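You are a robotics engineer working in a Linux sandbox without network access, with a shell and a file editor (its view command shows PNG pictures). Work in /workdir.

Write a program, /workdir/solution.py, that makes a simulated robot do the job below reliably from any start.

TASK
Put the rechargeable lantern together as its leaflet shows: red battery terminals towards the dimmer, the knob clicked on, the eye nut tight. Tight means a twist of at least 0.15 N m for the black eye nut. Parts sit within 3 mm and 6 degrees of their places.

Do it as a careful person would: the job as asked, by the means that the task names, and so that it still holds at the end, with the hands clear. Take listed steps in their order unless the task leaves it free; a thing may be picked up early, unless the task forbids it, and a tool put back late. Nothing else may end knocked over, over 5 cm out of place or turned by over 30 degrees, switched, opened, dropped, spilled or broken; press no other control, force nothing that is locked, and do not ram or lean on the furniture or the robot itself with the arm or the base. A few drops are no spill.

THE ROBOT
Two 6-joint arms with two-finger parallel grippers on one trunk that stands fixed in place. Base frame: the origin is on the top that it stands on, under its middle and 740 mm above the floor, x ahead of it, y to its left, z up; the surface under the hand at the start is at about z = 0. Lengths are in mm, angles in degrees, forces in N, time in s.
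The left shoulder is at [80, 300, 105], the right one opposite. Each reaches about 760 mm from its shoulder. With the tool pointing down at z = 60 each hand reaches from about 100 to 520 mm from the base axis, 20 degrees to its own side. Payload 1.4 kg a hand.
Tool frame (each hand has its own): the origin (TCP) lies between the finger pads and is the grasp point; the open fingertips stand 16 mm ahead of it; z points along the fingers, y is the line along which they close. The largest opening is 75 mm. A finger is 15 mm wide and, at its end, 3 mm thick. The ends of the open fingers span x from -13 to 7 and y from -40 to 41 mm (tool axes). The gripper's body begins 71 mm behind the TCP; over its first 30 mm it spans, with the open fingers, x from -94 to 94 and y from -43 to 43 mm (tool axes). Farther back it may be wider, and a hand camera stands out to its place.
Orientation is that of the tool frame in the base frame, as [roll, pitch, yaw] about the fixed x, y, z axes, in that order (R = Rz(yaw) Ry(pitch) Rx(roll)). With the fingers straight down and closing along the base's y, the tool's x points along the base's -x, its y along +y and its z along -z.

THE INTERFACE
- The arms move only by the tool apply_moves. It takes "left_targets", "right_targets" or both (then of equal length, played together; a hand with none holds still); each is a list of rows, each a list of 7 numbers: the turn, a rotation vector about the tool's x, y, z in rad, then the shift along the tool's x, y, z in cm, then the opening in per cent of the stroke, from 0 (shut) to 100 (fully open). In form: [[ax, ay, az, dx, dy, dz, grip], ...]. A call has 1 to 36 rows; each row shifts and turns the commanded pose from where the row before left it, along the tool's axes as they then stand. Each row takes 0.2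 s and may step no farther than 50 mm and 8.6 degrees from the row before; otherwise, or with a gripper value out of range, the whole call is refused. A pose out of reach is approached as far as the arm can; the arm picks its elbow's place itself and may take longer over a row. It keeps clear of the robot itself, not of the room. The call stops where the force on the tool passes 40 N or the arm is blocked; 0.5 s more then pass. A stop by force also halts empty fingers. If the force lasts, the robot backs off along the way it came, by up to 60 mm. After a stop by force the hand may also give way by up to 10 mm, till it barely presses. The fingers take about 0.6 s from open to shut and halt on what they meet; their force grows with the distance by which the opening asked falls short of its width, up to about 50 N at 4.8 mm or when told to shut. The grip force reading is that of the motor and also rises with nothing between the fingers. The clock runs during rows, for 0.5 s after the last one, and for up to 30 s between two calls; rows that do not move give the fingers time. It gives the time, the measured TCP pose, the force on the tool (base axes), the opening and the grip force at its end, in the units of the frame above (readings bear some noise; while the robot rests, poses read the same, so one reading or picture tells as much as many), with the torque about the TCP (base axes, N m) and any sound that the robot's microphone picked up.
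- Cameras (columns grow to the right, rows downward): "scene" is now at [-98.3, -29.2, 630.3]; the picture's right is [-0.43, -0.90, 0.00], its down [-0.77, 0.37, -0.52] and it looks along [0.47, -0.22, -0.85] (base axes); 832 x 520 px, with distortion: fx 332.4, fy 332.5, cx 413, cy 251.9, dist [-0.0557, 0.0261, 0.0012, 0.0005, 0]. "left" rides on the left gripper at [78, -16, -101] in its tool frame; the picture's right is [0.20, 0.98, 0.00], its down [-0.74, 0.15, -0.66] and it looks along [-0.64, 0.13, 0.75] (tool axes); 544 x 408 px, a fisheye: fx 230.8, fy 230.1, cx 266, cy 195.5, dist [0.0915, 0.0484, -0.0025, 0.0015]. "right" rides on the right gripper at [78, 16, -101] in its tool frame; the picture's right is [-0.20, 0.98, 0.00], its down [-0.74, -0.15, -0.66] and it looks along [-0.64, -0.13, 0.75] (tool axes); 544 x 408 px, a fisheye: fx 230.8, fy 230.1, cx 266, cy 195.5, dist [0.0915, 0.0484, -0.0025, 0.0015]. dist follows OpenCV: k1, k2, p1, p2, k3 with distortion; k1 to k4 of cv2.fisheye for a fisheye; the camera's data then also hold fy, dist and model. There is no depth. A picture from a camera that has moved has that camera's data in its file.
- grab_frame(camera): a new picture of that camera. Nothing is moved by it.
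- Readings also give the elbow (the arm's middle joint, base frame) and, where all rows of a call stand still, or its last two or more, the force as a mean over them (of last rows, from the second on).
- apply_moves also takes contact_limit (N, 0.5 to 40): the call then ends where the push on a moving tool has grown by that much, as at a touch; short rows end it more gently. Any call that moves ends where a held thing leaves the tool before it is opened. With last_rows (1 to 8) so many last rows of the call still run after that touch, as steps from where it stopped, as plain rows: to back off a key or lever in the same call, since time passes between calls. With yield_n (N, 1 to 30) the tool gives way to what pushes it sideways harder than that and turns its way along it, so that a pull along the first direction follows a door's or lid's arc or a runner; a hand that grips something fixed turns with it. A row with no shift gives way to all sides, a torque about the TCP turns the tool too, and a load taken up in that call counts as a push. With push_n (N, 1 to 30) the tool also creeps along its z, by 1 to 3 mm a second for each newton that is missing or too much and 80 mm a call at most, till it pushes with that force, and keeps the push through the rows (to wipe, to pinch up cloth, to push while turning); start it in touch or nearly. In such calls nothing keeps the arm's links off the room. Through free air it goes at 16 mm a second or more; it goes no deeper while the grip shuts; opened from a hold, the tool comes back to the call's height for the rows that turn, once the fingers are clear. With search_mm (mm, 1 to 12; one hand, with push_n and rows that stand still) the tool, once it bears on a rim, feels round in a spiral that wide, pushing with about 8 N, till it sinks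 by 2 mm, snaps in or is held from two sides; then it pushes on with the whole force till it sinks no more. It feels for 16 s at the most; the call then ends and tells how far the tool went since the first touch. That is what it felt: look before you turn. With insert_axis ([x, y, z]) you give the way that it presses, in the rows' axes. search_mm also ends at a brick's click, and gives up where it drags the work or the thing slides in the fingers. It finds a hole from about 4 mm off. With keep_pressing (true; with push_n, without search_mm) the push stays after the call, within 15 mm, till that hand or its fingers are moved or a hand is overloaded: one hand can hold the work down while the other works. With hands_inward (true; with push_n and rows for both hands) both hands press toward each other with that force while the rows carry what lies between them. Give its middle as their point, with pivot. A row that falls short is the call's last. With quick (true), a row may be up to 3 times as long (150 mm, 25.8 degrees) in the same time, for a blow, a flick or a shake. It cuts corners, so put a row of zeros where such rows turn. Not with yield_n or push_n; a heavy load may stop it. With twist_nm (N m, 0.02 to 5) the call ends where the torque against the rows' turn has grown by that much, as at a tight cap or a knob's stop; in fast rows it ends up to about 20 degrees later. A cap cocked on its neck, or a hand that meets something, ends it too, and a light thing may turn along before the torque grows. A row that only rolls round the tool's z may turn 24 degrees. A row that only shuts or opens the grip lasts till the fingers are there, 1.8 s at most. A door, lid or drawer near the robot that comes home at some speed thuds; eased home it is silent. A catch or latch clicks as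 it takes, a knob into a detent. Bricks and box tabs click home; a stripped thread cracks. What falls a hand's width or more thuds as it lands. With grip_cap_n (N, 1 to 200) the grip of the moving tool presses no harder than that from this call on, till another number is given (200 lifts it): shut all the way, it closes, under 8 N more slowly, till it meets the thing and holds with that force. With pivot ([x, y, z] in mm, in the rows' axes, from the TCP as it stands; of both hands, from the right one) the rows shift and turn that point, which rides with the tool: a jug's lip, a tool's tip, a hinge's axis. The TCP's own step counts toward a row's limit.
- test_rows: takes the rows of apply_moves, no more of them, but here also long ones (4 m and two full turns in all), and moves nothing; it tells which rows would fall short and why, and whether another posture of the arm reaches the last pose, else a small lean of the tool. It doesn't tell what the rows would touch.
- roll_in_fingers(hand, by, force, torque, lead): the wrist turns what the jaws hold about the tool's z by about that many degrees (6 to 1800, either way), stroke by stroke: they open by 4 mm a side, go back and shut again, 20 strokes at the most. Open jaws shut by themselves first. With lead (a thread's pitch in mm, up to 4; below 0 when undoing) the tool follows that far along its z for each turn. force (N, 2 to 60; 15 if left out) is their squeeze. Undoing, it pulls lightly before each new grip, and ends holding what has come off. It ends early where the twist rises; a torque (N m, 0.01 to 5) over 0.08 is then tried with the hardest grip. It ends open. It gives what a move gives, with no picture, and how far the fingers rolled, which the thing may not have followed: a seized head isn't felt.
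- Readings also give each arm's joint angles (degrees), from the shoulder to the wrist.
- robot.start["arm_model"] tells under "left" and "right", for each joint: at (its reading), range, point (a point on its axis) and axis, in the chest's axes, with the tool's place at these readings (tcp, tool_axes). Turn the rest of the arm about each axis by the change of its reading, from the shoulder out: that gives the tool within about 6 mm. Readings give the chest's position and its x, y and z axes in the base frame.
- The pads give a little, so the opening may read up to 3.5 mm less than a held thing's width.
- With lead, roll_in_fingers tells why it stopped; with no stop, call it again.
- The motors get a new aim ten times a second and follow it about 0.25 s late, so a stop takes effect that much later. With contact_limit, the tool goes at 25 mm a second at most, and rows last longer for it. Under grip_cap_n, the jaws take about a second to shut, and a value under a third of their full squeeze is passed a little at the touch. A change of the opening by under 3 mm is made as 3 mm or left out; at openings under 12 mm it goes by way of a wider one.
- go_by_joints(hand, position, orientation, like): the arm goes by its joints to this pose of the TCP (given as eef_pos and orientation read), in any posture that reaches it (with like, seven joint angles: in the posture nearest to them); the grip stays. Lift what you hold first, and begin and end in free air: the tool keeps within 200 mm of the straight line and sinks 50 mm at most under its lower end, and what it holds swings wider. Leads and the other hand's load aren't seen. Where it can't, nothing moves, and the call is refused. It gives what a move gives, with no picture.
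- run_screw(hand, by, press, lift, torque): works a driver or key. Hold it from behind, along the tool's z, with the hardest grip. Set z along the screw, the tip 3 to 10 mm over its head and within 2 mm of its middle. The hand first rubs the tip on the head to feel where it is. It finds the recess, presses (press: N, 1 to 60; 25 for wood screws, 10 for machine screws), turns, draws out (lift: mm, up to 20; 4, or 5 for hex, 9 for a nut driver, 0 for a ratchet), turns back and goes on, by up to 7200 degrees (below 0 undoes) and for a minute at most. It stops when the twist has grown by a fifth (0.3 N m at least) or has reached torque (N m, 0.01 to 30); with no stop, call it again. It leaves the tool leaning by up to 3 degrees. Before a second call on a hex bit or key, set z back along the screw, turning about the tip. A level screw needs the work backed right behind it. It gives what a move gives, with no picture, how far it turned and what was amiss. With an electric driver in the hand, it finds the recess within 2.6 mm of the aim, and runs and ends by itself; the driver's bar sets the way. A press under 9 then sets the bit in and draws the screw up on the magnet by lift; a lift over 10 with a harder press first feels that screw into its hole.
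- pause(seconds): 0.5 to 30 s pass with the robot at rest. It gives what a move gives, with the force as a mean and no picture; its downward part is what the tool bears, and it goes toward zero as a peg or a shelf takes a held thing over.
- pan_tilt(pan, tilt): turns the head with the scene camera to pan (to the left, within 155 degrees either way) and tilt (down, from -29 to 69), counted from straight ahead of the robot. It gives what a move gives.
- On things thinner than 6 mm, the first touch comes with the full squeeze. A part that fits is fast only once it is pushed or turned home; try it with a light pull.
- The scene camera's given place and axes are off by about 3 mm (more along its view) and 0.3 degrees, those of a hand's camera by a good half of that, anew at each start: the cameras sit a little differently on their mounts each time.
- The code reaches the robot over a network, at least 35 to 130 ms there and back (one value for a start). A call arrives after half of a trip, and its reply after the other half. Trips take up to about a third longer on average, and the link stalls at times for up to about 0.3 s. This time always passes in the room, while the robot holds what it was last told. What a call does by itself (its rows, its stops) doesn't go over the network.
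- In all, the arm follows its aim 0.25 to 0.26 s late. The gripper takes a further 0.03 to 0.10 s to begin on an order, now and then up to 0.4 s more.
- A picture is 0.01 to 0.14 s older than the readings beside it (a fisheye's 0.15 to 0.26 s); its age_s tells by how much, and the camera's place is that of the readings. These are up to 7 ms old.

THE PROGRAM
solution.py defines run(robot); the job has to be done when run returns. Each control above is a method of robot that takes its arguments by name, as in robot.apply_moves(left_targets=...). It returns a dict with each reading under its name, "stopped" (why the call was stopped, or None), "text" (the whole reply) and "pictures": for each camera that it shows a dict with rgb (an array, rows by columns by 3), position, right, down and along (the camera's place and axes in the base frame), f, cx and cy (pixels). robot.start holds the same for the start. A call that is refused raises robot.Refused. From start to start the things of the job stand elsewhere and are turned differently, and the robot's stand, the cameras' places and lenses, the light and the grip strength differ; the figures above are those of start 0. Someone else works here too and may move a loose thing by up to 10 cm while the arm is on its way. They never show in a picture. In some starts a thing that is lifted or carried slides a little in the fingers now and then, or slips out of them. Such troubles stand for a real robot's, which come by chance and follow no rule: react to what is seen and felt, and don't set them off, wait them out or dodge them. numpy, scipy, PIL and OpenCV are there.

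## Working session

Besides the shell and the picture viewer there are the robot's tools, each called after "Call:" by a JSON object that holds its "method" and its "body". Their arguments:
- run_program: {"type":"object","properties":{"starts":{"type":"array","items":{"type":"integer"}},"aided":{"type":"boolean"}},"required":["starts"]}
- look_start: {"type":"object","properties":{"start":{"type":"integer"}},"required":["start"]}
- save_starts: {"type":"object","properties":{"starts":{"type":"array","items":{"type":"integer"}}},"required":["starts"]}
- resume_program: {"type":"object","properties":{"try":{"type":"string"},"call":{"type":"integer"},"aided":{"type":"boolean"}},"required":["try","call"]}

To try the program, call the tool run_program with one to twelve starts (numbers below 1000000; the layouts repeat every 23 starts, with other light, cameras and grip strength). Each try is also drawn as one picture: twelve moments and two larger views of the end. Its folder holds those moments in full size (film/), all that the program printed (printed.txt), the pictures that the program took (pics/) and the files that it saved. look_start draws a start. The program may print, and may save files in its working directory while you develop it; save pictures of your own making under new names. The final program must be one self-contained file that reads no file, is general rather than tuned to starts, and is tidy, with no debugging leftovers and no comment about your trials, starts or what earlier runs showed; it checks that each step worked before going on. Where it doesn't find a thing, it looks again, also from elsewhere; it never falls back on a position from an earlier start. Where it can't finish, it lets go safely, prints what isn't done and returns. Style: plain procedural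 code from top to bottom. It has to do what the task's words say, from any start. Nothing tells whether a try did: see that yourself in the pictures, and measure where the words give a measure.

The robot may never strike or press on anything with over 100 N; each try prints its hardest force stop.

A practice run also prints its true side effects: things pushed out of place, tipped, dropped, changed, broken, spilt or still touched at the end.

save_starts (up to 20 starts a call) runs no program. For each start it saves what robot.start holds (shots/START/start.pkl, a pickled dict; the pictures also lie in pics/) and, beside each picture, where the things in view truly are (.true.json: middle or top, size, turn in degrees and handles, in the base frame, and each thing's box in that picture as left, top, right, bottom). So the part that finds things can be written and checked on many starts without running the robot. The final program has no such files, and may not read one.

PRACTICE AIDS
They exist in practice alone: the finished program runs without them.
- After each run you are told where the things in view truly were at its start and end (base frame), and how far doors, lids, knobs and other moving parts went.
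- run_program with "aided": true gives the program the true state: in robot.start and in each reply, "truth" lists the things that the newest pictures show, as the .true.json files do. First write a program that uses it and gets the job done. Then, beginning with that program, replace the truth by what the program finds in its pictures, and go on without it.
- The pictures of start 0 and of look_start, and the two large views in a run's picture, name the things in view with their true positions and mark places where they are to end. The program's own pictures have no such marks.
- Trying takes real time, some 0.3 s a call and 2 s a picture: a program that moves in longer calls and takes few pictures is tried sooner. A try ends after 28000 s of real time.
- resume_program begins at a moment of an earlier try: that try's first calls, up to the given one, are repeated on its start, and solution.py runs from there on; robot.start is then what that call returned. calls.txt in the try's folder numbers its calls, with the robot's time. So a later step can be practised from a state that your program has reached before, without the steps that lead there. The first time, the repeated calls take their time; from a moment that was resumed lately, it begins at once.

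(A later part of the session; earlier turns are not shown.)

View /workdir/tmp/o.png

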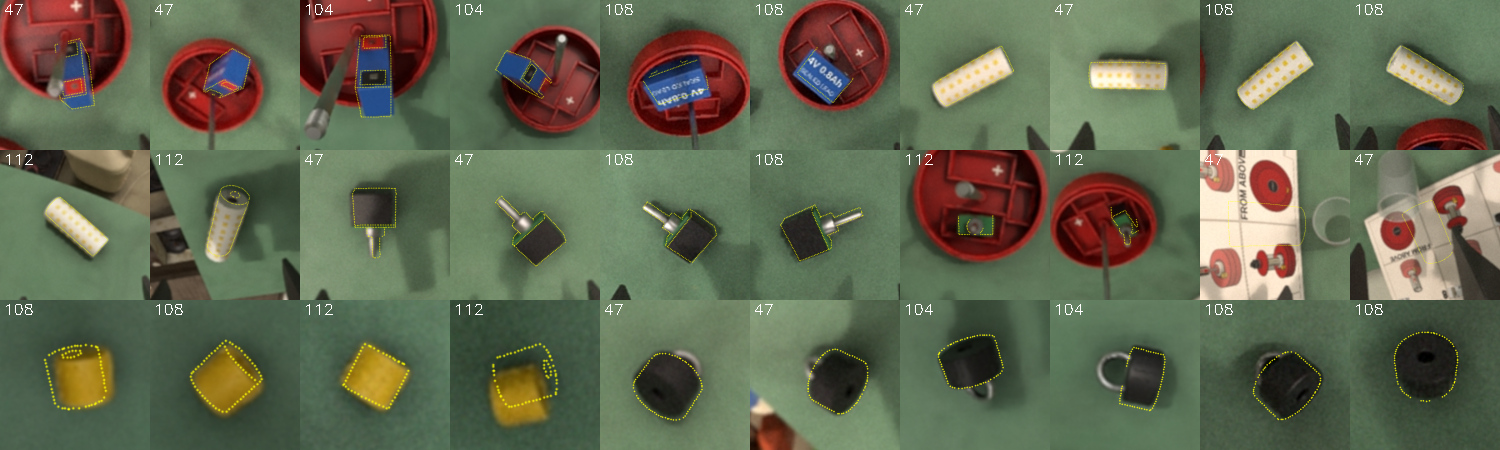

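```bash
cd /workdir/dev; ls; wc -l src/*; cat src/10_geometry.py src/20_shapes.py
```

```text
bt.py
build.py
c1.py
c2.py
c3.py
c4.py
chk.py
ed.py
exp.py
fg.py
fz.py
hv.py
jl.py
kin.py
lan.py
lg
lu.py
mont.py
mv.py
ov.py
pe.py
ph.py
q1.py
rel.py
sc.py
sc2.py
sc3.py
src
src_022
t1.py
t2.py
t3.py
t4.py
t5.py
tb.py
tr.py
util.py
v0.py
wrap.py
x0.py
   128 src/10_geometry.py
   173 src/20_shapes.py
   215 src/30_pictures.py
   294 src/40_estimate.py
   106 src/50_room.py
   112 src/52_fallen.py
   173 src/55_survey.py
   250 src/60_plan.py
   169 src/70_motion.py
    76 src/80_look.py
   334 src/85_handle.py
   151 src/90_run.py
  2181 total
"""Puts the rechargeable lantern together in the order of its leaflet.

The head camera finds the parts.  The hand cameras then fit each part's shape to its picture, which also
calibrates the arms.  Every part is picked, measured in the fingers, felt into its seat and checked there.
Lengths are in mm and angles in degrees; a pose is a 4 x 4 matrix in the base frame.
"""
import re

import cv2
import numpy as np
from numpy.linalg import inv, norm
from scipy.linalg import block_diag
from scipy.ndimage import gaussian_filter1d, minimum_filter
from scipy.spatial.transform import Rotation


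class Trouble(Exception):
    """A step did not work out."""


class Stuck(Exception):
    """The job cannot be finished."""


# ---------------------------------------------------------------- poses and arms

X, Y, Z = 0, 1, 2
HANDS = ("right", "left")
SIDE = {"right": 1, "left": -1}
JOINT_LOW = np.array([-148., -88, 2, -88, 2, -118])
JOINT_HIGH = np.array([173., 118, 175, 88, 178, 118])

dice = np.random.default_rng(1)


def shift(x=0., y=0., z=0.):
    place = np.stack(np.broadcast_arrays(x, y, z), -1)
    pose = np.tile(np.eye(4), place.shape[:-1] + (1, 1))
    pose[..., :3, 3] = place
    return pose


def turn(axis, degrees):
    angle = np.radians(degrees)
    pose = np.tile(np.eye(4), np.shape(angle) + (1, 1))
    i, j = (axis + 1) % 3, (axis + 2) % 3
    pose[..., i, i] = pose[..., j, j] = np.cos(angle)
    pose[..., j, i], pose[..., i, j] = np.sin(angle), -np.sin(angle)
    return pose


def twist(six):
    """The pose made of a shift and a rotation vector."""
    six = np.asarray(six, float)
    pose = shift(six[..., 0], six[..., 1], six[..., 2])
    turns = Rotation.from_rotvec(six[..., 3:].reshape(-1, 3), degrees=True).as_matrix()
    pose[..., :3, :3] = turns.reshape(six.shape[:-1] + (3, 3))
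    return pose


def untwist(pose):
    turns = Rotation.from_matrix(pose[..., :3, :3].reshape(-1, 3, 3)).as_rotvec(degrees=True)
    return np.concatenate([pose[..., :3, 3], turns.reshape(pose.shape[:-2] + (3,))], -1)


def moved(pose, points):
    return points @ np.swapaxes(pose[..., :3, :3], -1, -2) + pose[..., None, :3, 3]


def grid(*axes):
    return np.stack(np.meshgrid(*axes, indexing="ij"), -1).reshape(-1, len(axes))


def ramp(value, zero, one):
    return np.clip((value - zero) / (one - zero), 0, 1)


def heading(pose):
    return np.degrees(np.arctan2(pose[1, 0], pose[0, 0]))


def shoulder(hand):
    return np.array([60., -300 * SIDE[hand], 105])


def link_poses(hand, joints):
    """The frames of upper arm, forearm, wrist and tool."""
    q, side = np.moveaxis(joints, -1, 0), SIDE[hand]
    upper = shift(*shoulder(hand)) @ turn(Z, side * q[0]) @ shift(x=20) @ turn(Y, q[1])
    fore = upper @ shift(z=264) @ turn(Y, q[2])
    wrist = fore @ shift(-60, 0, 245) @ turn(Y, q[3])
    tool = wrist @ shift(z=74) @ turn(X, side * (q[4] - 90)) @ turn(Z, side * q[5]) @ shift(44, 0, 166.3)
    return upper, fore, wrist, tool


def tool_pose(hand, joints):
    return link_poses(hand, joints)[-1]


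def arm_joints(hand, tool):
    """The joint angles that give these tool poses; beyond reach the elbow comes out below its range."""
    side = SIDE[hand]
    wrist = (tool @ shift(-44, 0, -166.3))[..., :3, 3] - shoulder(hand)
    swing = np.degrees(np.arctan2(wrist[..., 1], wrist[..., 0]))
    local = turn(Z, -swing) @ tool
    pitch = (np.arctan2(local[..., 0, 2], local[..., 2, 2]) + .6) % (2 * np.pi) - .6
    out = norm(wrist[..., :2], axis=-1) - 20 - 74 * np.sin(pitch)
    up = wrist[..., 2] - 74 * np.cos(pitch)
    fore = np.hypot(60, 245)
    cosine = (out ** 2 + up ** 2 - 264 ** 2 - fore ** 2) / (2 * 264 * fore)
    bend = np.where(cosine < .985, np.arccos(cosine.clip(-1, 1)), -1)
    lean = np.degrees(np.arctan2(out, up) - np.arctan2(fore * np.sin(bend), 264 + fore * np.cos(bend)))
    elbow = np.degrees(bend + np.arctan2(60, 245))
    sway = np.degrees(np.arcsin(-local[..., 1, 2].clip(-1, 1)))
    roll = np.degrees(np.arctan2(local[..., 1, 0], local[..., 1, 1]))
    return np.stack([side * swing, lean, elbow, np.degrees(pitch) - lean - elbow, 90 + side * sway, side * roll], -1)


def joint_room(joints):
    """How far a posture is from the joints' limits, and from having the wrist over the shoulder."""
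    lean, elbow, pitch = np.moveaxis(np.radians(np.cumsum(joints[..., 1:4], -1)), -1, 0)
    out = 20 + 264 * np.sin(lean) + 245 * np.sin(elbow) - 60 * np.cos(elbow) + 74 * np.sin(pitch)
    return np.minimum(np.minimum(joints - JOINT_LOW, JOINT_HIGH - joints).min(-1), (out - 70) / 4)


def pointing_down(yaw, tilt):
    """The tool with its camera towards yaw; a tilt above 0 raises the camera's side."""
    return turn(Z, np.add(yaw, 180)) @ turn(Y, np.add(tilt, 180))
# ---------------------------------------------------------------- shapes of the parts and of the hand

# Each paint is a colour class and a brightness.  "blank" gives no edges, "eye" is the room that
# the nut's eye may take up, and "finger" is the robot's own.
PAINTS = {
    "table": ("table", 100), "red": ("red", 90), "dark red": ("red", 50),
    "blue": ("blue", 90), "dark blue": ("blue", 55), "yellow": ("yellow", 140), "ochre": ("yellow", 100),
    "white": ("white", 205), "grey": ("white", 130),
    "steel": ("steel", 120), "black": ("black", 25), "green": ("green", 70),
    "glass": ("glass", 120), "rim": ("glass", 150), "hole": ("hole", 20),
    "blank": ("blank", 0), "eye": ("blank", 0), "finger": ("finger", 50)}
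PAINT = {name: index for index, name in enumerate(PAINTS)}
COLOUR = np.array([colour for colour, _ in PAINTS.values()])
BRIGHTNESS = np.array([brightness for _, brightness in PAINTS.values()])
# What is shiny, pale or green has no sure colour against its background.
VAGUE = np.isin(list(PAINTS), ("steel", "glass", "rim", "white", "grey", "green", "hole", "dark blue"))

# Cross sections of a finger: z, then its span in x and in y from the pad.
FINGER = np.array([(-72, -94, 8, 3, 26), (-46, -46, 8, 2, 25), (-12, -18, 7.5, 0, 9), (16, -3, 7.5, 0, 3)])
# Its outline as the hand's camera sees it: x, y from the pad, z.
FINGER_OUTLINE = np.array([(7.1, 19.3, -41.8), (7.2, 7.1, -12.9), (7, 2.4, 14.3), (6.1, 0, 14.8), (-4.3, -.2, 14.2),
                           (-18.4, -.1, -1.8), (-41.3, 1.4, -27.7)])


def loft(rings, paints):
    """The quadrangles that join each ring of points to the next, and their paints."""
    rings = np.array(rings, float)
    ahead = np.roll(rings, -1, 1)
    faces = np.stack([rings[:-1], ahead[:-1], ahead[1:], rings[1:]], 2)
    return faces.reshape(-1, 4, 3), np.repeat([PAINT[paint] for paint in paints], rings.shape[1])


def lathe(start, *steps, at=(0, 0), sides=40):
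    """A turned shape, from (radius, z) along steps of (paint, radius, z)."""
    angle = np.arange(sides) * 2 * np.pi / sides
    circle = np.c_[np.cos(angle), np.sin(angle)]
    rings = [np.c_[circle * r + at, np.full(sides, z)] for r, z in [start] + [step[1:] for step in steps]]
    return loft(rings, [step[0] for step in steps])


def oblong(x0, x1, y0, y1, z):
    return [(x0, y0, z), (x1, y0, z), (x1, y1, z), (x0, y1, z)]


def block(x, y, half_x, half_y, start, *steps):
    """Like lathe for oblongs; the radius counts from their outline, and None closes the face."""
    rings = [oblong(x, x, y, y, z) if r is None else oblong(x - half_x - r, x + half_x + r, y - half_y - r, y + half_y + r, z)
             for r, z in [start] + [step[1:] for step in steps]]
    return loft(rings, [step[0] for step in steps])


def join(*pieces):
    return np.concatenate([piece[0] for piece in pieces]), np.concatenate([piece[1] for piece in pieces])


def posed(pose, piece):
    return moved(pose, piece[0].reshape(-1, 3)).reshape(-1, 4, 3), piece[1]


def with_seams(piece):
    """Adds the rows (face, side, face beyond that side) that edges are drawn from."""
    corners, open_sides, seams = np.round(piece[0] * 50).astype(int).tolist(), {}, []
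    for face, side in np.ndindex(len(corners), 4):
        a, b = tuple(corners[face][side]), tuple(corners[face][(side + 1) % 4])
        if a != b and (b, a) in open_sides:
            other, other_side = open_sides[b, a]
            seams += [(face, side, other), (other, other_side, face)]
        open_sides[a, b] = face, side
    return piece[0], piece[1], np.array(seams)


def spot(x, y, z, radius, paint):
    return lathe((0, z - .1), (paint, radius, z + .1), (paint, 0, z + .1), at=(x, y), sides=16)


def patch(x, y, z, half_x, half_y, paint):
    return block(x, y, half_x, half_y, (None, z - .1), (paint, 0, z + .1), (paint, None, z + .1))


def pocket(x, y, half_x, half_y):
    return block(x, y, half_x, half_y, (2.2, 4), ("dark red", 2.2, 14), ("red", 0, 14), ("dark red", 0, 4))


def hand_shape(gap):
    pieces = [block(-43, 0, 51, 43, (None, -92), ("finger", 0, -92), ("finger", 0, -62), ("finger", None, -62))]
    for side in (1, -1):
        rings = [oblong(x0 - 1.5, x1 + 1.5, *sorted(side * (gap / 2 + np.array([y0 - .6, y1 + 1]))), z)
                 for z, x0, x1, y0, y1 in FINGER]
        pieces.append(loft(rings + [[np.mean(rings[-1], 0)] * 4], ["finger"] * 4))
    return join(*pieces)


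def hand_balls(hand, gap):
    """Rows of (x, y, z, radius, radius that the robot keeps clear of itself) that fill the gripper and its camera."""
    balls = [(x, y, -76, 15, 23) for x in (-80, -56, -31, -6) for y in (-30, -10, 10, 30)]
    balls += [(-44, 0, z, 31, 31) for z in (-108, -140, -170)]
    balls += [(x, SIDE[hand] * (x + 44) * .135, -116, 11, 0) for x in (-4, 11, 26, 41, 56)]
    balls.append((84, SIDE[hand] * 17, -108, 21, 8))
    for z, count in ((14.5, 3), (6, 3), (-5, 3), (-18, 3), (-34, 3), (-52, 3), (-66, 4)):
        x0, x1, y0, y1 = (np.interp(z, FINGER[:, 0], column) for column in FINGER.T[1:])
        radius = (y1 - y0) / 2
        balls += [(x, side * (gap / 2 + y0 + radius), z, radius, radius)
                  for x in np.linspace(x0 + radius, x1 - radius, count) for side in (1, -1)]
    return np.array(balls, float)


ROD_TOP = 158.5
SHAPES = {
    "base": lathe((0, 0), ("dark red", 58, 0), ("dark red", 58, 23), ("dark red", 54.3, 23), ("dark red", 54.3, 27.5),
                  ("dark red", 52, 27.5), ("dark red", 52, 4), ("dark red", 6, 4), ("dark red", 6, 10), ("dark red", 2.9, 10),
                  ("steel", 2.9, ROD_TOP - 2), ("steel", 2, ROD_TOP), ("steel", 0, ROD_TOP)),
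    "battery": join(block(0, 0, 11, 25, (None, 0), ("dark blue", 0, 0), ("dark blue", 0, 34), ("blue", None, 34)),
                    patch(0, -17, 34.2, 8, 6, "red"), patch(0, 17, 34.2, 8, 6, "black")),
    "dimmer": join(block(0, 0, 15, 8, (None, 0), ("black", 0, 0), ("black", 0, 23.4), ("green", 0, 25), ("green", None, 25)),
                   lathe((6.9, 25), ("steel", 6.9, 34), ("steel", 3, 34), ("steel", 3, 54), ("steel", 0, 54), sides=20)),
    "deck": lathe((0, 0), ("dark red", 58, 0), ("dark red", 58, 23.3), ("red", 13.5, 23.3), ("dark red", 13.5, 35),
                  ("red", 3.8, 35), ("hole", 0, 35)),
    "knob": lathe((0, 0), ("hole", 3.2, 0), ("ochre", 8.4, 0), ("ochre", 8.4, 15), ("yellow", 0, 15), sides=24),
    "reflector": lathe((14.4, 0), ("blank", 22, 0), ("blank", 22, 7.5), ("steel", 14.4, 13), ("blank", 14.4, 0)),
    "column": lathe((0, 0), ("grey", 11.3, 0), ("grey", 11.5, 6), ("grey", 11.5, 58), ("grey", 11.3, 64),
                    ("white", 3.6, 64), ("blank", 0, 64), sides=28),
    "globe": lathe((22.6, 0), ("glass", 25, 0), ("glass", 25, 84), ("rim", 22.6, 84), ("glass", 22.6, 0)),
    "hood": lathe((0, 0), ("dark red", 22, 0), ("dark red", 22, 5), ("dark red", 40, 5), ("dark red", 40, 7.5),
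                  ("red", 14, 17), ("dark red", 14, 27), ("red", 3.6, 27), ("hole", 0, 27)),
    "nut": join(lathe((0, 0), ("black", 14, 0), ("black", 14, 15), ("black", 0, 15), sides=28),
                lathe((0, 15), ("eye", 9, 19), ("eye", 10, 26), ("eye", 0, 32), sides=8)),
    "leaflet": loft([[(0, 0, 0)] * 4, oblong(-210, 210, -96, 45, 0), oblong(-210, 210, 38, 45, 265), [(0, 42, 265)] * 4],
                    ["blank"] * 3)}
# What shows the turn of the base and the deck: more shape, and marks as (class, x, y, z) on them and what they carry.
DETAILS = {
    "base": join(pocket(0, -38, 16.25, 9.1), *[piece for x in (26, -26) for piece in (
        pocket(x, 3, 12.35, 26.3), patch(x, -11.4, 4.2, 4.45, .8, "white"), patch(x, -11.4, 4.25, .8, 4.45, "white"))]),
    "deck": spot(0, -38, 23.5, 4, "hole")}
MARKS = {"base": [("pale", 26, -11.4, 4), ("pale", -26, -11.4, 4)],
         "battery": [("blue", 0, 0, 34), ("black", 0, 17, 34)],
         "dimmer": [("green", 11, 0, 25), ("green", -11, 0, 25), ("pale", 0, 0, 52)],
         "deck": [("hole", 0, -38, 24), ("pale", 0, -51, 24)],
         "knob": [("yellow", 0, 0, 15)]}

# The room a kind takes up, as upright solids: (half x, half y, rounding, wall thickness, height).
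FULL = 1e4
BULK = {
    "base": [(0, 0, 58, 6, 29), (0, 0, 52, FULL, 14), (0, 0, 3, FULL, ROD_TOP)],
    "battery": [(11, 25, 0, FULL, 35)],
    "dimmer": [(15, 8, 0, FULL, 25), (0, 0, 7, FULL, 34), (0, 0, 3, FULL, 54)],
    "deck": [(0, 0, 58, FULL, 24), (0, 0, 27.6, 2, 27), (0, 0, 13.5, FULL, 35)],
    "knob": [(0, 0, 8.5, FULL, 15)],
    "reflector": [(0, 0, 22, FULL, 13)],
    "column": [(0, 0, 12, FULL, 64)],
    "globe": [(0, 0, 25, FULL, 84)],
    "hood": [(0, 0, 40, FULL, 9), (0, 0, 26, FULL, 14), (0, 0, 14, FULL, 27)],
    "nut": [(0, 0, 14, FULL, 15), (0, 0, 10, FULL, 31)]}
# The parts in the leaflet's order: kind, main colour and seat on the base.  The dimmer sits towards -y,
# and so does a battery's red terminal.
PARTS = {
    "base": ("base", "red", (0, 0, 0)),
    "first battery": ("battery", "blue", (26, 3, 4.5)),
    "second battery": ("battery", "blue", (-26, 3, 4.5)),
    "dimmer": ("dimmer", "dark", (0, -38, 4)),
    "deck": ("deck", "red", (0, 0, 24)),
    "knob": ("knob", "yellow", (0, -38, 48)),
    "reflector": ("reflector", "steel", (0, 0, 47)),
    "column": ("column", "white", (0, 0, 59)),
    "globe": ("globe", "glass", (0, 0, 47)),
    "hood": ("hood", "red", (0, 0, 125.5)),
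    "nut": ("nut", "black", (0, 0, 152.5))}
KIND = {name: part[0] for name, part in PARTS.items()}
MAIN_COLOUR = {name: part[1] for name, part in PARTS.items()}
SEAT = {name: shift(*part[2]) for name, part in PARTS.items()}
RADIUS = {name: np.hypot(*BULK[kind][0][:2]) + BULK[kind][0][2] for name, kind in KIND.items()}
HEIGHT = {name: max(solid[4] for solid in BULK[kind]) for name, kind in KIND.items()}
PLAIN = {kind: with_seams(shape) for kind, shape in SHAPES.items()}
DETAILED = {kind: with_seams(join(SHAPES[kind], detail)) for kind, detail in DETAILS.items()}
```

```bash
cd /workdir/dev; cat src/30_pictures.py src/40_estimate.py
```

```text
# ---------------------------------------------------------------- pictures

table_shades = {}


def pixels(view, points):
    """Where points in the camera's frame fall in its picture."""
    x, y, z = np.moveaxis(points, -1, 0)
    k = view["dist"]
    if view["model"] == "fisheye":
        off = np.hypot(x, y) + 1e-9
        angle = np.arctan2(off, z)
        scale = angle * np.polyval([*k[3::-1], 1], np.minimum(angle, 1.5) ** 2) / off
        u, v = x * scale, y * scale
    else:
        x, y = x / np.maximum(z, 1), y / np.maximum(z, 1)
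        r2 = np.minimum(x * x + y * y, 3)
        scale = 1 + r2 * (k[0] + r2 * (k[1] + r2 * k[4])) + 2 * (k[2] * y + k[3] * x).clip(-.01, .01)
        u, v = x * scale + k[3] * r2, y * scale + k[2] * r2
    return np.stack([u * view["f"] + view["cx"], v * view["fy"] + view["cy"]], -1)


def rays(view, uv):
    """The unit rays through these pixels, in the camera's frame."""
    focal, centre = np.array([view["f"], view["fy"]]), np.array([view["cx"], view["cy"]])
    flat = (uv - centre) / focal
    if view["model"] == "fisheye":
        off = norm(flat, axis=-1, keepdims=True) + 1e-9
        angles = np.linspace(0, 1.5, 300)
        angle = np.interp(off, angles * np.polyval([*view["dist"][3::-1], 1], angles ** 2), angles)
        return np.concatenate([np.sin(angle) * flat / off, np.cos(angle)], -1)
    ray = np.concatenate([flat, np.ones_like(flat[..., :1])], -1)
    for _ in range(5):
        ray[..., :2] += (uv - pixels(view, ray * 100)) / focal
    return ray / norm(ray, axis=-1, keepdims=True)


def sample(image, uv):
    """The image at these pixels, and 0 beyond its border."""
    flat = np.float32(uv).reshape(-1, 2).clip(-9, 9999)
    padded = np.resize(flat, (len(flat) // 1000 + 1, 1000, 2))
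    values = cv2.remap(image, padded, None, cv2.INTER_LINEAR)
    return values.reshape((-1,) + image.shape[2:])[:len(flat)].reshape(uv.shape[:-1] + image.shape[2:])


def colour_classes(camera, rgb):
    """How much each pixel is of each colour, whatever the light; the green table is the grey card."""
    image = rgb.astype(np.float32)
    bare = image[(image[..., 1] > image[..., 0] * 1.1 + 3) & (image[..., 1] > image[..., 2] * 1.1 + 3)]
    shades = table_shades.setdefault(camera, [])
    shades.append(np.r_[np.median(bare, 0) * len(bare), len(bare)] if len(bare) else np.r_[100, 127, 97, 1])
    total = np.sum(shades, 0)
    image *= np.float32([100, 127, 97] / total[:3] * total[3])
    r, g, b = cv2.GaussianBlur(image, (0, 0), .6).transpose(2, 0, 1)
    warm, sunny, light = (r - g) / (r + g + 12), (g - b) / (g + b + 12), (r + g + b) / 3
    blue = ramp(sunny, 0, -.18) * ramp(warm + 4 * sunny, 0, -.1) * ramp(light, 12, 25)
    red = ramp(warm, .08, .3) * ramp(sunny, .5, .3) * (1 - blue)
    yellow = ramp(sunny, .22, .42) * ramp(warm, -.06, .02) * ramp(warm, .45, .3) * ramp(light, 35, 55)
    table = ramp((sunny - warm) / 2, .045, .095) * (1 - yellow)
    plain = (1 - red) * (1 - blue) * (1 - yellow)
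    black = ramp(light, 75, 45) * plain * np.maximum(1 - table, ramp(light, 45, 30))
    green = ramp(-warm, .13, .24) * ramp(sunny, .08, .16) * ramp(light, 20, 35)
    return {
        "image": image, "red": red, "yellow": yellow, "blue": blue, "table": table, "steel": plain * (1 - table),
        "black": black, "green": green, "dark": np.maximum(black, green),
        "white": ramp(light, 85, 150) * (1 - red) * (1 - table) * (1 - blue),
        "glass": ramp(sunny, .115, .07) * ramp(light, 60, 90) * (1 - red) * (1 - blue),
        "hole": ramp(r / (cv2.blur(r, (15, 15)) + 5), .7, .35),
        "pale": ramp(g - cv2.blur(g, (15, 15)), 5, 50)}


def normals(faces):
    return np.cross(faces[:, 2] - faces[:, 0], faces[:, 3] - faces[:, 1])


def cast(faces, directions):
    """The nearest face that each ray from the origin meets (or -1), and its distance."""
    normal = normals(faces)
    offset = (normal * faces[:, 0]).sum(1)
    facing = np.flatnonzero(offset < 0)
    walls = np.float32(np.cross(faces[facing], np.roll(faces[facing], -1, 1)))
    within = np.ones((len(directions), len(facing)), bool)
    for side in range(4):
        within &= np.float32(directions) @ walls[:, side].T <= 0
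    ray, hit = np.nonzero(within)
    hit = facing[hit]
    distance = offset[hit] / np.minimum((normal[hit] * directions[ray]).sum(1), -1e-9)
    order = np.argsort(-distance)
    face, depth = np.full(len(directions), -1), np.full(len(directions), np.inf)
    face[ray[order]], depth[ray[order]] = hit[order], distance[order]
    return face, depth


def render(view, faces):
    """A coarse cast for the whole picture: for each pixel the face that shows (or -1), and its distance."""
    height, width = view["rgb"].shape[:2]
    lattice = grid(np.arange(1.5, height + 1, 4), np.arange(1.5, width + 1, 4))[:, ::-1]
    coarse = np.reshape(cast(faces, rays(view, lattice)), (2, (height + 3) // 4, -1))
    face, depth = coarse.repeat(4, 1).repeat(4, 2)[:, :height, :width]
    return np.int32(face), np.float32(depth.clip(0, 1e4))


def stencil(view, shape, pose):
    """Points of a shape that the camera sees, by colour class, and points just round its outline."""
    faces, paint = posed(inv(view["pose"]) @ pose, shape)
    uv = pixels(view, faces.reshape(-1, 3))
    low, high = uv.min(0), uv.max(0)
    pad = 2 + .14 * (high - low)
    directions = rays(view, grid(*np.linspace(low - pad, high + pad, 36).T))
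    face, depth = cast(faces, directions)
    beside, near = (minimum_filter(depth.reshape(36, 36), size).ravel() for size in (3, 7))
    colour = np.where(face >= 0, COLOUR[paint[face]], np.where(np.isinf(beside) & np.isfinite(near), "around", "blank"))
    points = moved(view["pose"], directions * np.where(face >= 0, depth, np.minimum(near, 1e4))[:, None])
    return {name: points[colour == name] for name in sorted(set(colour) - {"blank", "hole"})}


def likeness(view, groups, main_colour, shifts):
    """How well a stencil agrees with the picture at each of these shifts, from 0 to 1."""
    inside, total, around, shown = 0, 1e-9, 0, 1
    for colour, points in groups.items():
        weight = len(points) ** .5
        points = points[np.linspace(0, len(points) - 1, min(len(points), int(6 + 2 * weight))).astype(int)]
        uv = pixels(view, moved(inv(view["pose"]), points + shifts[:, None]))
        clear = sample(view["clear"], uv)
        seen = clear.sum(1) + 1e-9
        if colour == "around":
            fits = (1 - sample(view[main_colour], uv)) * (.6 + .4 * sample(view["table"], uv))
            around = (fits * clear).sum(1) / seen
        else:
            inside += weight * (sample(view[colour], uv) * clear).sum(1) / len(points)
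            total += weight * seen / len(points)
        if colour in ("around", main_colour):
            shown = shown * ramp(seen / len(points), .15, .6)
    return inside / total * around * shown + np.zeros(len(shifts))


def match(view, shape, main_colour, pose, reach, step, turns=(0,), taken=()):
    """The best likeness of a shape on the table within reach of a pose, and the pose that gives it."""
    best = (-1, pose)
    for _ in range(3):
        line = np.arange(-int(reach / step), int(reach / step) + 1) * step
        shifts = grid(line, line, [0])
        shifts = shifts[norm(shifts, axis=1) <= reach + 1e-6]
        free = np.ones(len(shifts))
        for place, room in taken:
            free *= norm((pose[:3, 3] + shifts - place)[:, :2], axis=1) > room
        best = (-1, pose)
        for degrees in turns:
            turned = shift(*pose[:3, 3]) @ turn(Z, degrees) @ shift(*-pose[:3, 3]) @ pose
            scores = likeness(view, stencil(view, shape, turned), main_colour, shifts) * free
            if scores.max() > best[0]:
                best = scores.max(), shift(*shifts[scores.argmax()]) @ turned
        if best[0] < .15:
            break
        pose, reach, step = best[1], 1.5 * step, step / 2
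        if len(turns) > 1:
            turns = np.array([-.5, 0, .5]) * (turns[1] - turns[0])
    return best


def outline(view, shape, local, others):
    """Points along the edges of a shape that should show, with the paints on their two sides."""
    faces, paint = posed(local, shape)
    facing = (normals(faces) * faces[:, 0]).sum(1) < 0
    face, side, beyond = shape[2].T
    keep = facing[face] & (COLOUR[paint[face]] != "blank") & (~facing[beyond] | (paint[face] < paint[beyond]))
    face, side = face[keep], side[keep]
    a, b = faces[face, side], faces[face, (side + 1) % 4]
    lengths = norm(pixels(view, a) - pixels(view, b), axis=1).clip(1e-6, 300)
    ends = np.r_[0, np.cumsum(lengths)]
    along = np.arange(.5, ends[-1], max(1.5, ends[-1] / 900))
    edge = np.searchsorted(ends, along) - 1
    share = (along - ends[edge]) / lengths[edge]
    share = share / (share + (1 - share) * (norm(b, axis=1) / norm(a, axis=1))[edge])
    points = a[edge] + (b - a)[edge] * share[:, None]
    uv, far = pixels(view, points), norm(points, axis=1)
    tangent = pixels(view, points + (b - a)[edge] * 1e-3) - uv
    outward = tangent[:, ::-1] * [-1, 1] / (norm(tangent, axis=1, keepdims=True) + 1e-12)
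    all_faces, all_paint = join((faces, paint), *others)
    hit, depth = cast(all_faces, rays(view, np.concatenate([uv + off * outward for off in (-.15, .15, -1.2, 1.2)])))
    hit, depth = hit.reshape(4, -1), depth.reshape(4, -1)
    sides = np.append(all_paint, PAINT["table"])[hit]
    keep = (abs(depth[0] - far) < 12) & (depth[:2].max(0) > far - 2) & (sides[0] == paint[face[edge]]) & (sides[0] != sides[1])
    broad = np.where(COLOUR[sides[0]] == COLOUR[sides[1]], sides[2:] == sides[:2], COLOUR[sides[2:]] == COLOUR[sides[:2]])
    keep &= broad.all(0) & (sides[1] != PAINT["finger"])
    keep &= (uv > 5).all(1) & (uv < np.array(view["rgb"].shape[1::-1]) - 6).all(1) & (points[:, Z] > .3 * far)
    rim = (hit[1] < 0) | (hit[1] >= len(faces))
    return moved(inv(local), points[keep]), outward[keep], sides[:2, keep], rim[keep]


def find_edges(view, uv, outward, sides, reach):
    """How far out from each point its edge lies in the picture, in pixels, and how sure that is."""
    def falling(profile, width):
        return -gaussian_filter1d(profile, width, axis=1, order=1, mode="nearest")

    offsets = np.arange(-reach - 4, reach + 4.1, .5)
    lines = uv[:, None] + offsets[:, None] * outward[:, None]
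    lines = np.stack([lines + across * (outward[:, ::-1] * [-1, 1])[:, None] for across in (-1, 0, 1)])
    rgb, row = sample(view["image"], lines).mean(0), np.arange(len(uv))
    inner, outer = COLOUR[sides]
    profile = np.zeros(rgb.shape[:2])
    for colour in sorted((set(inner) | set(outer)) - {"table", "blank"}):
        profile += sample(view[colour], lines).mean(0) * (1. * (inner == colour) - (outer == colour))[:, None]
    shaded = inner == outer
    profile[shaded] = (rgb.mean(2) * np.sign(BRIGHTNESS[sides[0]] - BRIGHTNESS[sides[1]])[:, None] / 90)[shaded]
    fall = falling(profile, 1.6)
    vague = VAGUE[sides[0]] & ~shaded
    fall[vague] = (fall.clip(0) + .45 * norm(falling(rgb, 1.6), axis=2) / (rgb.mean(2) + 30))[vague]
    fall *= (fall >= np.roll(fall, 1, 1)) & (fall > np.roll(fall, -1, 1)) & (abs(offsets) <= reach + .5)
    at = np.argmax(fall * np.exp(-.5 * (offsets / reach) ** 2), 1).clip(7, len(offsets) - 8)
    sure = ramp(fall[row, at], .012, .07) * np.where(shaded, .3, 1)
    fall = falling((rgb * (rgb[row, at - 4] - rgb[row, at + 4])[:, None]).sum(2), 1.2)
    at += np.argmax(fall[row[:, None], at[:, None] + np.arange(-3, 4)], 1) - 3
    before, peak, after = (fall[row, at + step] for step in (-1, 0, 1))
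    return offsets[at] + np.clip(.25 * (before - after) / np.minimum(before - 2 * peak + after, -1e-6), -.5, .5), sure
# ---------------------------------------------------------------- where the parts and the hands truly are

# One Kalman filter holds each part's pose error and each arm's errors: six steady joint offsets,
# six that change with the posture, and the camera's place on the hand.
SLOTS = {hand: np.arange(18) + 18 * index for index, hand in enumerate(HANDS)}
SLOTS.update({name: np.arange(6) + 36 + 6 * index for index, name in enumerate(PARTS)})
UNKNOWNS = 36 + 6 * len(PARTS)
POSTURE_SPREAD = .2
ARM_SPREAD = np.r_[[2.] * 6, [POSTURE_SPREAD] * 6, [1.8] * 3, [.25] * 3]

covariance = np.zeros((UNKNOWNS, UNKNOWNS))
arms = {}    # per hand: read joints, finger gap, errors, camera mount, command
things = {}  # per part: what it is on (a hand, the base, or None for the table), its pose on that, if its turn is known


def located(name, change=np.zeros(UNKNOWNS)):
    """The pose of a part, or of a hand as its camera has it, with the unknowns changed by so much."""
    own = change[..., SLOTS[name]]
    if name in HANDS:
        errors = arms[name]["errors"] + own
        return tool_pose(name, arms[name]["joints"] + errors[..., :6] + errors[..., 6:12]) @ twist(errors[..., 12:])
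    pose, parent = things[name]["pose"] @ twist(own), things[name]["on"]
    return located(parent, change) @ pose if parent else pose


def offsets(hand):
    return arms[hand]["errors"][:6] + arms[hand]["errors"][6:12]


def true_joints(hand):
    return arms[hand]["joints"] + offsets(hand)


def true_tool(hand):
    return tool_pose(hand, true_joints(hand))


def note_joints(hand, tool):
    """Takes a new reading; the offsets that depend on the posture fade as the arm travels."""
    joints, slots = arm_joints(hand, tool), SLOTS[hand][6:12]
    kept = np.exp(-max(0, abs(joints - arms[hand]["joints"]).max() - .1) / 60)
    arms[hand]["joints"] = joints
    arms[hand]["errors"][6:12] *= kept
    covariance[slots] *= kept
    covariance[:, slots] *= kept
    covariance[slots, slots] += POSTURE_SPREAD ** 2 * (1 - kept ** 2)


def doubt(name, spread):
    covariance[SLOTS[name], SLOTS[name]] += np.square(spread)


def assume(name, parent, pose, spread):
    """Starts a part's estimate anew."""
    things[name] = {"turn known": False, **things.get(name, {}), "on": parent, "pose": pose}
    covariance[SLOTS[name]] = covariance[:, SLOTS[name]] = 0
    doubt(name, spread)


def assume_on_table(name, pose, spread, turn_spread):
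    up = abs(pose[Z, :3])
    assume(name, None, pose, np.r_[spread * (1 - up) + .1, turn_spread * up + .1])


def respin(name, degrees):
    """Turns a part's estimate about its own axis, and takes that turn as roughly known."""
    slots, spin = SLOTS[name], np.kron(np.eye(2), turn(Z, -degrees)[:3, :3])
    spin[5] = 0
    covariance[slots] = spin @ covariance[slots]
    covariance[:, slots] = covariance[:, slots] @ spin.T
    doubt(name, [0, 0, 0, 0, 0, 6])
    things[name].update({"pose": things[name]["pose"] @ turn(Z, degrees), "turn known": True})


def parts_on(parent):
    return [name for name, thing in things.items() if thing["on"] == parent]


def carried_with(name):
    """The parts that count as one body with the base, once the deck hides its inside."""
    return [part for part in parts_on(name) if KIND[part] != "battery"] if "deck" in parts_on(name) else []


def shape_of(name):
    """The shape to fit, with its seams."""
    def own(part):
        detailed = KIND[part] in DETAILED and things[part]["turn known"] and not carried_with(part)
        return (DETAILED if detailed else PLAIN)[KIND[part]]

    shapes = [own(name)] + [(*posed(things[part]["pose"], own(part)), own(part)[2]) for part in carried_with(name)]
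    firsts = np.cumsum([0] + [len(shape[0]) for shape in shapes])
    return *join(*shapes), np.concatenate([shape[2] + [first, 0, first] for shape, first in zip(shapes, firsts)])


def whole_shape(name):
    return join(PLAIN[KIND[name]], *[posed(things[part]["pose"], PLAIN[KIND[part]]) for part in parts_on(name)])


def middle(name):
    return moved(located(name), np.array([[0, 0, min(HEIGHT[name], 60) / 2]]))[0]


def camera_pose(picture):
    return np.r_[np.c_[picture["right"], picture["down"], picture["along"], picture["position"]], [[0, 0, 0, 1]]]


def hand_view(hand, picture):
    """A hand camera's picture with its colour classes, and where neither fingers nor load hide the scene."""
    mount = arms[hand]["mount"]
    note_joints(hand, camera_pose(picture) @ inv(mount))
    view = {**picture, **colour_classes(hand, picture["rgb"]), "camera": hand, "pose": located(hand) @ mount}
    view["hand"] = posed(inv(view["pose"]) @ true_tool(hand), hand_shape(arms[hand]["gap"]))
    load = [posed(inv(view["pose"]) @ located(name), whole_shape(name)) for name in parts_on(hand)]
    view["clear"] = cv2.blur(np.float32(render(view, join(view["hand"], *load)[0])[0] < 0), (5, 5))
    return view


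def neighbours(view, name):
    """The shapes, in the camera's frame, that may hide a part or show behind it."""
    def cone(part):
        centre = moved(inv(view["pose"]) @ located(part), np.array([[0, 0, HEIGHT[part] / 2]]))[0]
        return centre / norm(centre), np.arcsin(min(1, np.hypot(RADIUS[part], HEIGHT[part] / 2) / norm(centre)))

    axis, width = cone(name)
    others = [part for part in things if part not in [name, *carried_with(name)]]
    near = [part for part in others if np.arccos(min(1, cone(part)[0] @ axis)) < width + cone(part)[1]]
    return [view["hand"]] + [posed(inv(view["pose"]) @ located(part), PLAIN[KIND[part]]) for part in near]


def expected(view, name, change):
    """A part's pose in the camera's frame, how that follows the unknowns, and its covariance."""
    changes = change + np.r_[np.zeros((1, UNKNOWNS)), 1e-3 * np.eye(UNKNOWNS)]
    local = inv(located(view["camera"], changes) @ arms[view["camera"]]["mount"]) @ located(name, changes)
    slope = untwist(inv(local[0]) @ local[1:]).T / 1e-3
    ray = inv(local[0])[:3, 3]
    size = max(RADIUS[name], HEIGHT[name] / 2)
    shape_error = block_diag(np.eye(3) * (.1 + norm(ray) / 1500) ** 2 + np.outer(ray, ray) * (.15 / size) ** 2,
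                             np.eye(3) * (.1 + 12 / size) ** 2)
    return local[0], slope, slope @ covariance @ slope.T + shape_error


def robust_step(rows, off, sure, reach, prior, ahead, step):
    """The change that best closes the gaps to the edges found, heeding those less that disagree; and what it then knows."""
    for width in np.geomspace(reach, max(.5, reach / 3), 6):
        weight = sure / (1 + ((off - rows @ step) / width) ** 2) ** 2 / max(.6, width / 2) ** 2
        knowledge = rows.T @ (rows * weight[:, None]) + prior
        step = np.linalg.solve(knowledge, rows.T @ (off * weight) - prior @ ahead)
    return step, knowledge


def align_camera(hand, picture):
    """Measures how a camera sits on its hand by the outline of the open fingers."""
    def seen(errors, along):
        edge = np.array([np.interp(along, range(len(FINGER_OUTLINE)), column) for column in FINGER_OUTLINE.T]).T
        points = np.concatenate([(edge + [0, arms[hand]["gap"] / 2, 0]) * [1, side, 1] for side in (1, -1)])
        return pixels(view, moved(inv(twist(errors) @ arms[hand]["mount"]), points))

    view, errors = {**picture, **colour_classes(hand, picture["rgb"])}, np.zeros(6)
    along = grid(range(len(FINGER_OUTLINE) - 1), np.arange(.1, 1, .1)).sum(1)
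    sides = np.tile([[PAINT["steel"]], [PAINT["table"]]], 2 * len(along))
    for reach in (9, 6, 4, 2.5, 1.5):
        uv = seen(errors, along)
        tangent = (seen(errors, along + 1e-3) - uv) * np.repeat([1, -1], len(along))[:, None]
        outward = tangent[:, ::-1] * [-1, 1] / norm(tangent, axis=1, keepdims=True)
        off, sure = find_edges(view, uv, outward, sides, reach)
        rows = ((seen(errors + 1e-3 * np.eye(6), along) - uv) * outward).sum(2).T / 1e-3
        step, knowledge = robust_step(rows, off, sure, reach, np.diag(ARM_SPREAD[12:] ** -2), errors, np.zeros(6))
        errors = errors + step
    if np.mean((abs(off - rows @ step) < .7) & (sure > .25)) > .65:
        slots = SLOTS[hand][12:]
        arms[hand]["errors"][12:] = errors
        covariance[np.ix_(slots, slots)] = inv(knowledge) + np.diag([.4, .4, .4, .05, .05, .05]) ** 2


def fit(view, name, guess, reach):
    """Draws a part's edges onto the picture's, from a guess in the camera's frame; None if too few show."""
    shape, others = shape_of(name), neighbours(view, name)
    local, change, bias = guess, np.zeros(UNKNOWNS), 0
    nudges = twist(1e-3 * np.eye(6))
    for reach in np.geomspace(reach, 1.5, 3 + int(reach / 2.5)):
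        pose, slope, spread = expected(view, name, change)
        ahead = slope @ change + untwist(inv(pose) @ local)
        points, outward, sides, rim = outline(view, shape, local, others)
        if len(points) < 12:
            return None
        uv = pixels(view, moved(local, points))
        off, sure = find_edges(view, uv, outward, sides, reach)
        rows = np.c_[((pixels(view, moved(local @ nudges, points)) - uv) * outward).sum(2).T / 1e-3, rim]
        prior = block_diag(inv(spread), 1 / .25 ** 2)
        step, knowledge = robust_step(rows, off, sure, reach, prior, np.r_[ahead, 0], np.r_[np.zeros(6), bias])
        local, bias, ahead = local @ twist(step[:6]), step[6], ahead + step[:6]
        gain = covariance @ slope.T @ inv(spread)
        change = gain @ ahead
    plain = COLOUR[sides[0]] != COLOUR[sides[1]]
    agrees = (abs(off - rows @ step) < 1.2) & (sure > .25)
    return {"local": local, "change": change, "learnt": gain @ (spread - inv(knowledge)[:6, :6]) @ gain.T,
            "surprise": ahead @ inv(spread) @ ahead, "quality": (agrees & plain).sum() / (plain.sum() + 6)}


def merit(result):
    return result["quality"] - result["surprise"] / 150 if result else 0


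def accept(view, result):
    covariance[:] -= (result["learnt"] + result["learnt"].T) / 2
    for hand in HANDS:
        arms[hand]["errors"] += result["change"][SLOTS[hand]]
    for name, thing in things.items():
        thing["pose"] = thing["pose"] @ twist(result["change"][SLOTS[name]])
    view["pose"] = located(view["camera"]) @ arms[view["camera"]]["mount"]


def marked_turn(view, name, local):
    """By how much the base or the deck must turn for its marks to lie where they show; None if another turn may fit too."""
    turns, score, hidden = np.arange(-180, 180, 1.5), 0, 0
    if inv(local)[Z, 3] < .55 * norm(local[:3, 3]):
        return None
    for part in carried_with(name) or [name] + parts_on(name):
        pose = local @ turn(Z, turns) @ inv(located(name)) @ located(part)
        for colour, *place in MARKS.get(KIND[part], ()):
            uv = pixels(view, moved(pose, place + grid([-2, 0, 2], [-2, 0, 2], [0])))
            score = score + (sample(view[colour], uv) * sample(view["clear"], uv)).mean(1) ** .5
            hidden = np.maximum(hidden, 1 - sample(view["clear"], uv).mean(1))
    best = score.argmax()
    rival = (score + .6 * hidden)[abs((turns - turns[best] + 180) % 360 - 180) > 30].max()
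    return turns[best] if score[best] > max(.9, rival + .2) else None


def taken_places(name):
    return [(located(part)[:3, 3], .8 * RADIUS[part]) for part in parts_on(None) if part != name and "seen" in things[part]]


def sight(view, name, far=False):
    """Finds a part on the table in a hand's picture, near its expected place or far round it."""
    local, _, spread = expected(view, name, np.zeros(UNKNOWNS))
    reach = 130 if far else 4 + 3 * np.sqrt(np.trace(spread[:3, :3]))
    boxy, turns = KIND[name] in ("battery", "dimmer"), (0,)
    if boxy:
        turns = np.arange(0, 360, 20) if far or not things[name]["turn known"] else (-8, 0, 8)
    step = max(1.5, min(RADIUS[name] / 5, reach / 3), reach / 28)
    score, pose = match(view, whole_shape(name), MAIN_COLOUR[name], located(name), reach, step, turns, taken_places(name))
    if score < .3:
        return False
    guess, before = inv(view["pose"]) @ pose, (dict(things[name]), covariance.copy())
    pixel_reach = np.clip(3 + np.radians(np.sqrt(np.trace(spread[3:, 3:]))) * HEIGHT[name] * view["f"] / norm(local[:3, 3]), 4, 16)
    if boxy and not things[name]["turn known"]:
        respin(name, heading(inv(located(name)) @ pose))
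    result = None if far else fit(view, name, guess, pixel_reach)
    # What surprises has been moved; where that does not explain it either, the arm is not where it was thought to be.
    if far or result and result["surprise"] > 30:
        things[name]["turn known"] &= boxy or bool(norm((pose - located(name))[:3, 3]) < 8)
        assume_on_table(name, pose, 15, 10)
        result = fit(view, name, guess, pixel_reach)
    if result and result["surprise"] > 30 and result["quality"] > .8:
        doubt(view["camera"], ARM_SPREAD * (np.arange(18) < 6))
        result = fit(view, name, guess, pixel_reach)
    if result and name in DETAILS and not (parts_on(name) and things[name]["turn known"]):
        degrees = marked_turn(view, name, result["local"])
        if degrees is not None and (abs(degrees) > 10 or not things[name]["turn known"]):
            respin(name, degrees)
            result = fit(view, name, result["local"] @ turn(Z, degrees), 3)
    if not result or result["quality"] < .5 or result["surprise"] > 40:
        things[name], covariance[:] = before
        return False
    accept(view, result)
    things[name]["seen"] = True
    room["clutter"] = [piece for piece in room["clutter"] if distance(middle(name), [piece]) > 0]
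    return True


def refine(view, name, reach=4):
    """Fits a part that is held or already in place, from where it is expected."""
    result = fit(view, name, inv(view["pose"]) @ located(name), reach)
    if not result or result["quality"] < .45 or result["surprise"] > 30:
        return False
    accept(view, result)
    return True


def sits(view, name):
    """Whether a part on the base shows within the allowed play of its place."""
    before = covariance.copy()
    doubt(name, [1.5, 1.5, 2, 2.5, 2.5, 2.5])
    result = fit(view, name, inv(view["pose"]) @ located(name), 6)
    covariance[:] = before
    if merit(result) < .42:
        return False
    error = result["change"][SLOTS[name]]
    return norm(error[:3]) < 3 and norm(error[3:5]) < 6


def in_view(view, name):
    centre = moved(inv(view["pose"]), middle(name)[None])
    return norm(centre) < 360 and centre[0, Z] > .55 * norm(centre) and sample(view["clear"], pixels(view, centre))[0] > .5
```

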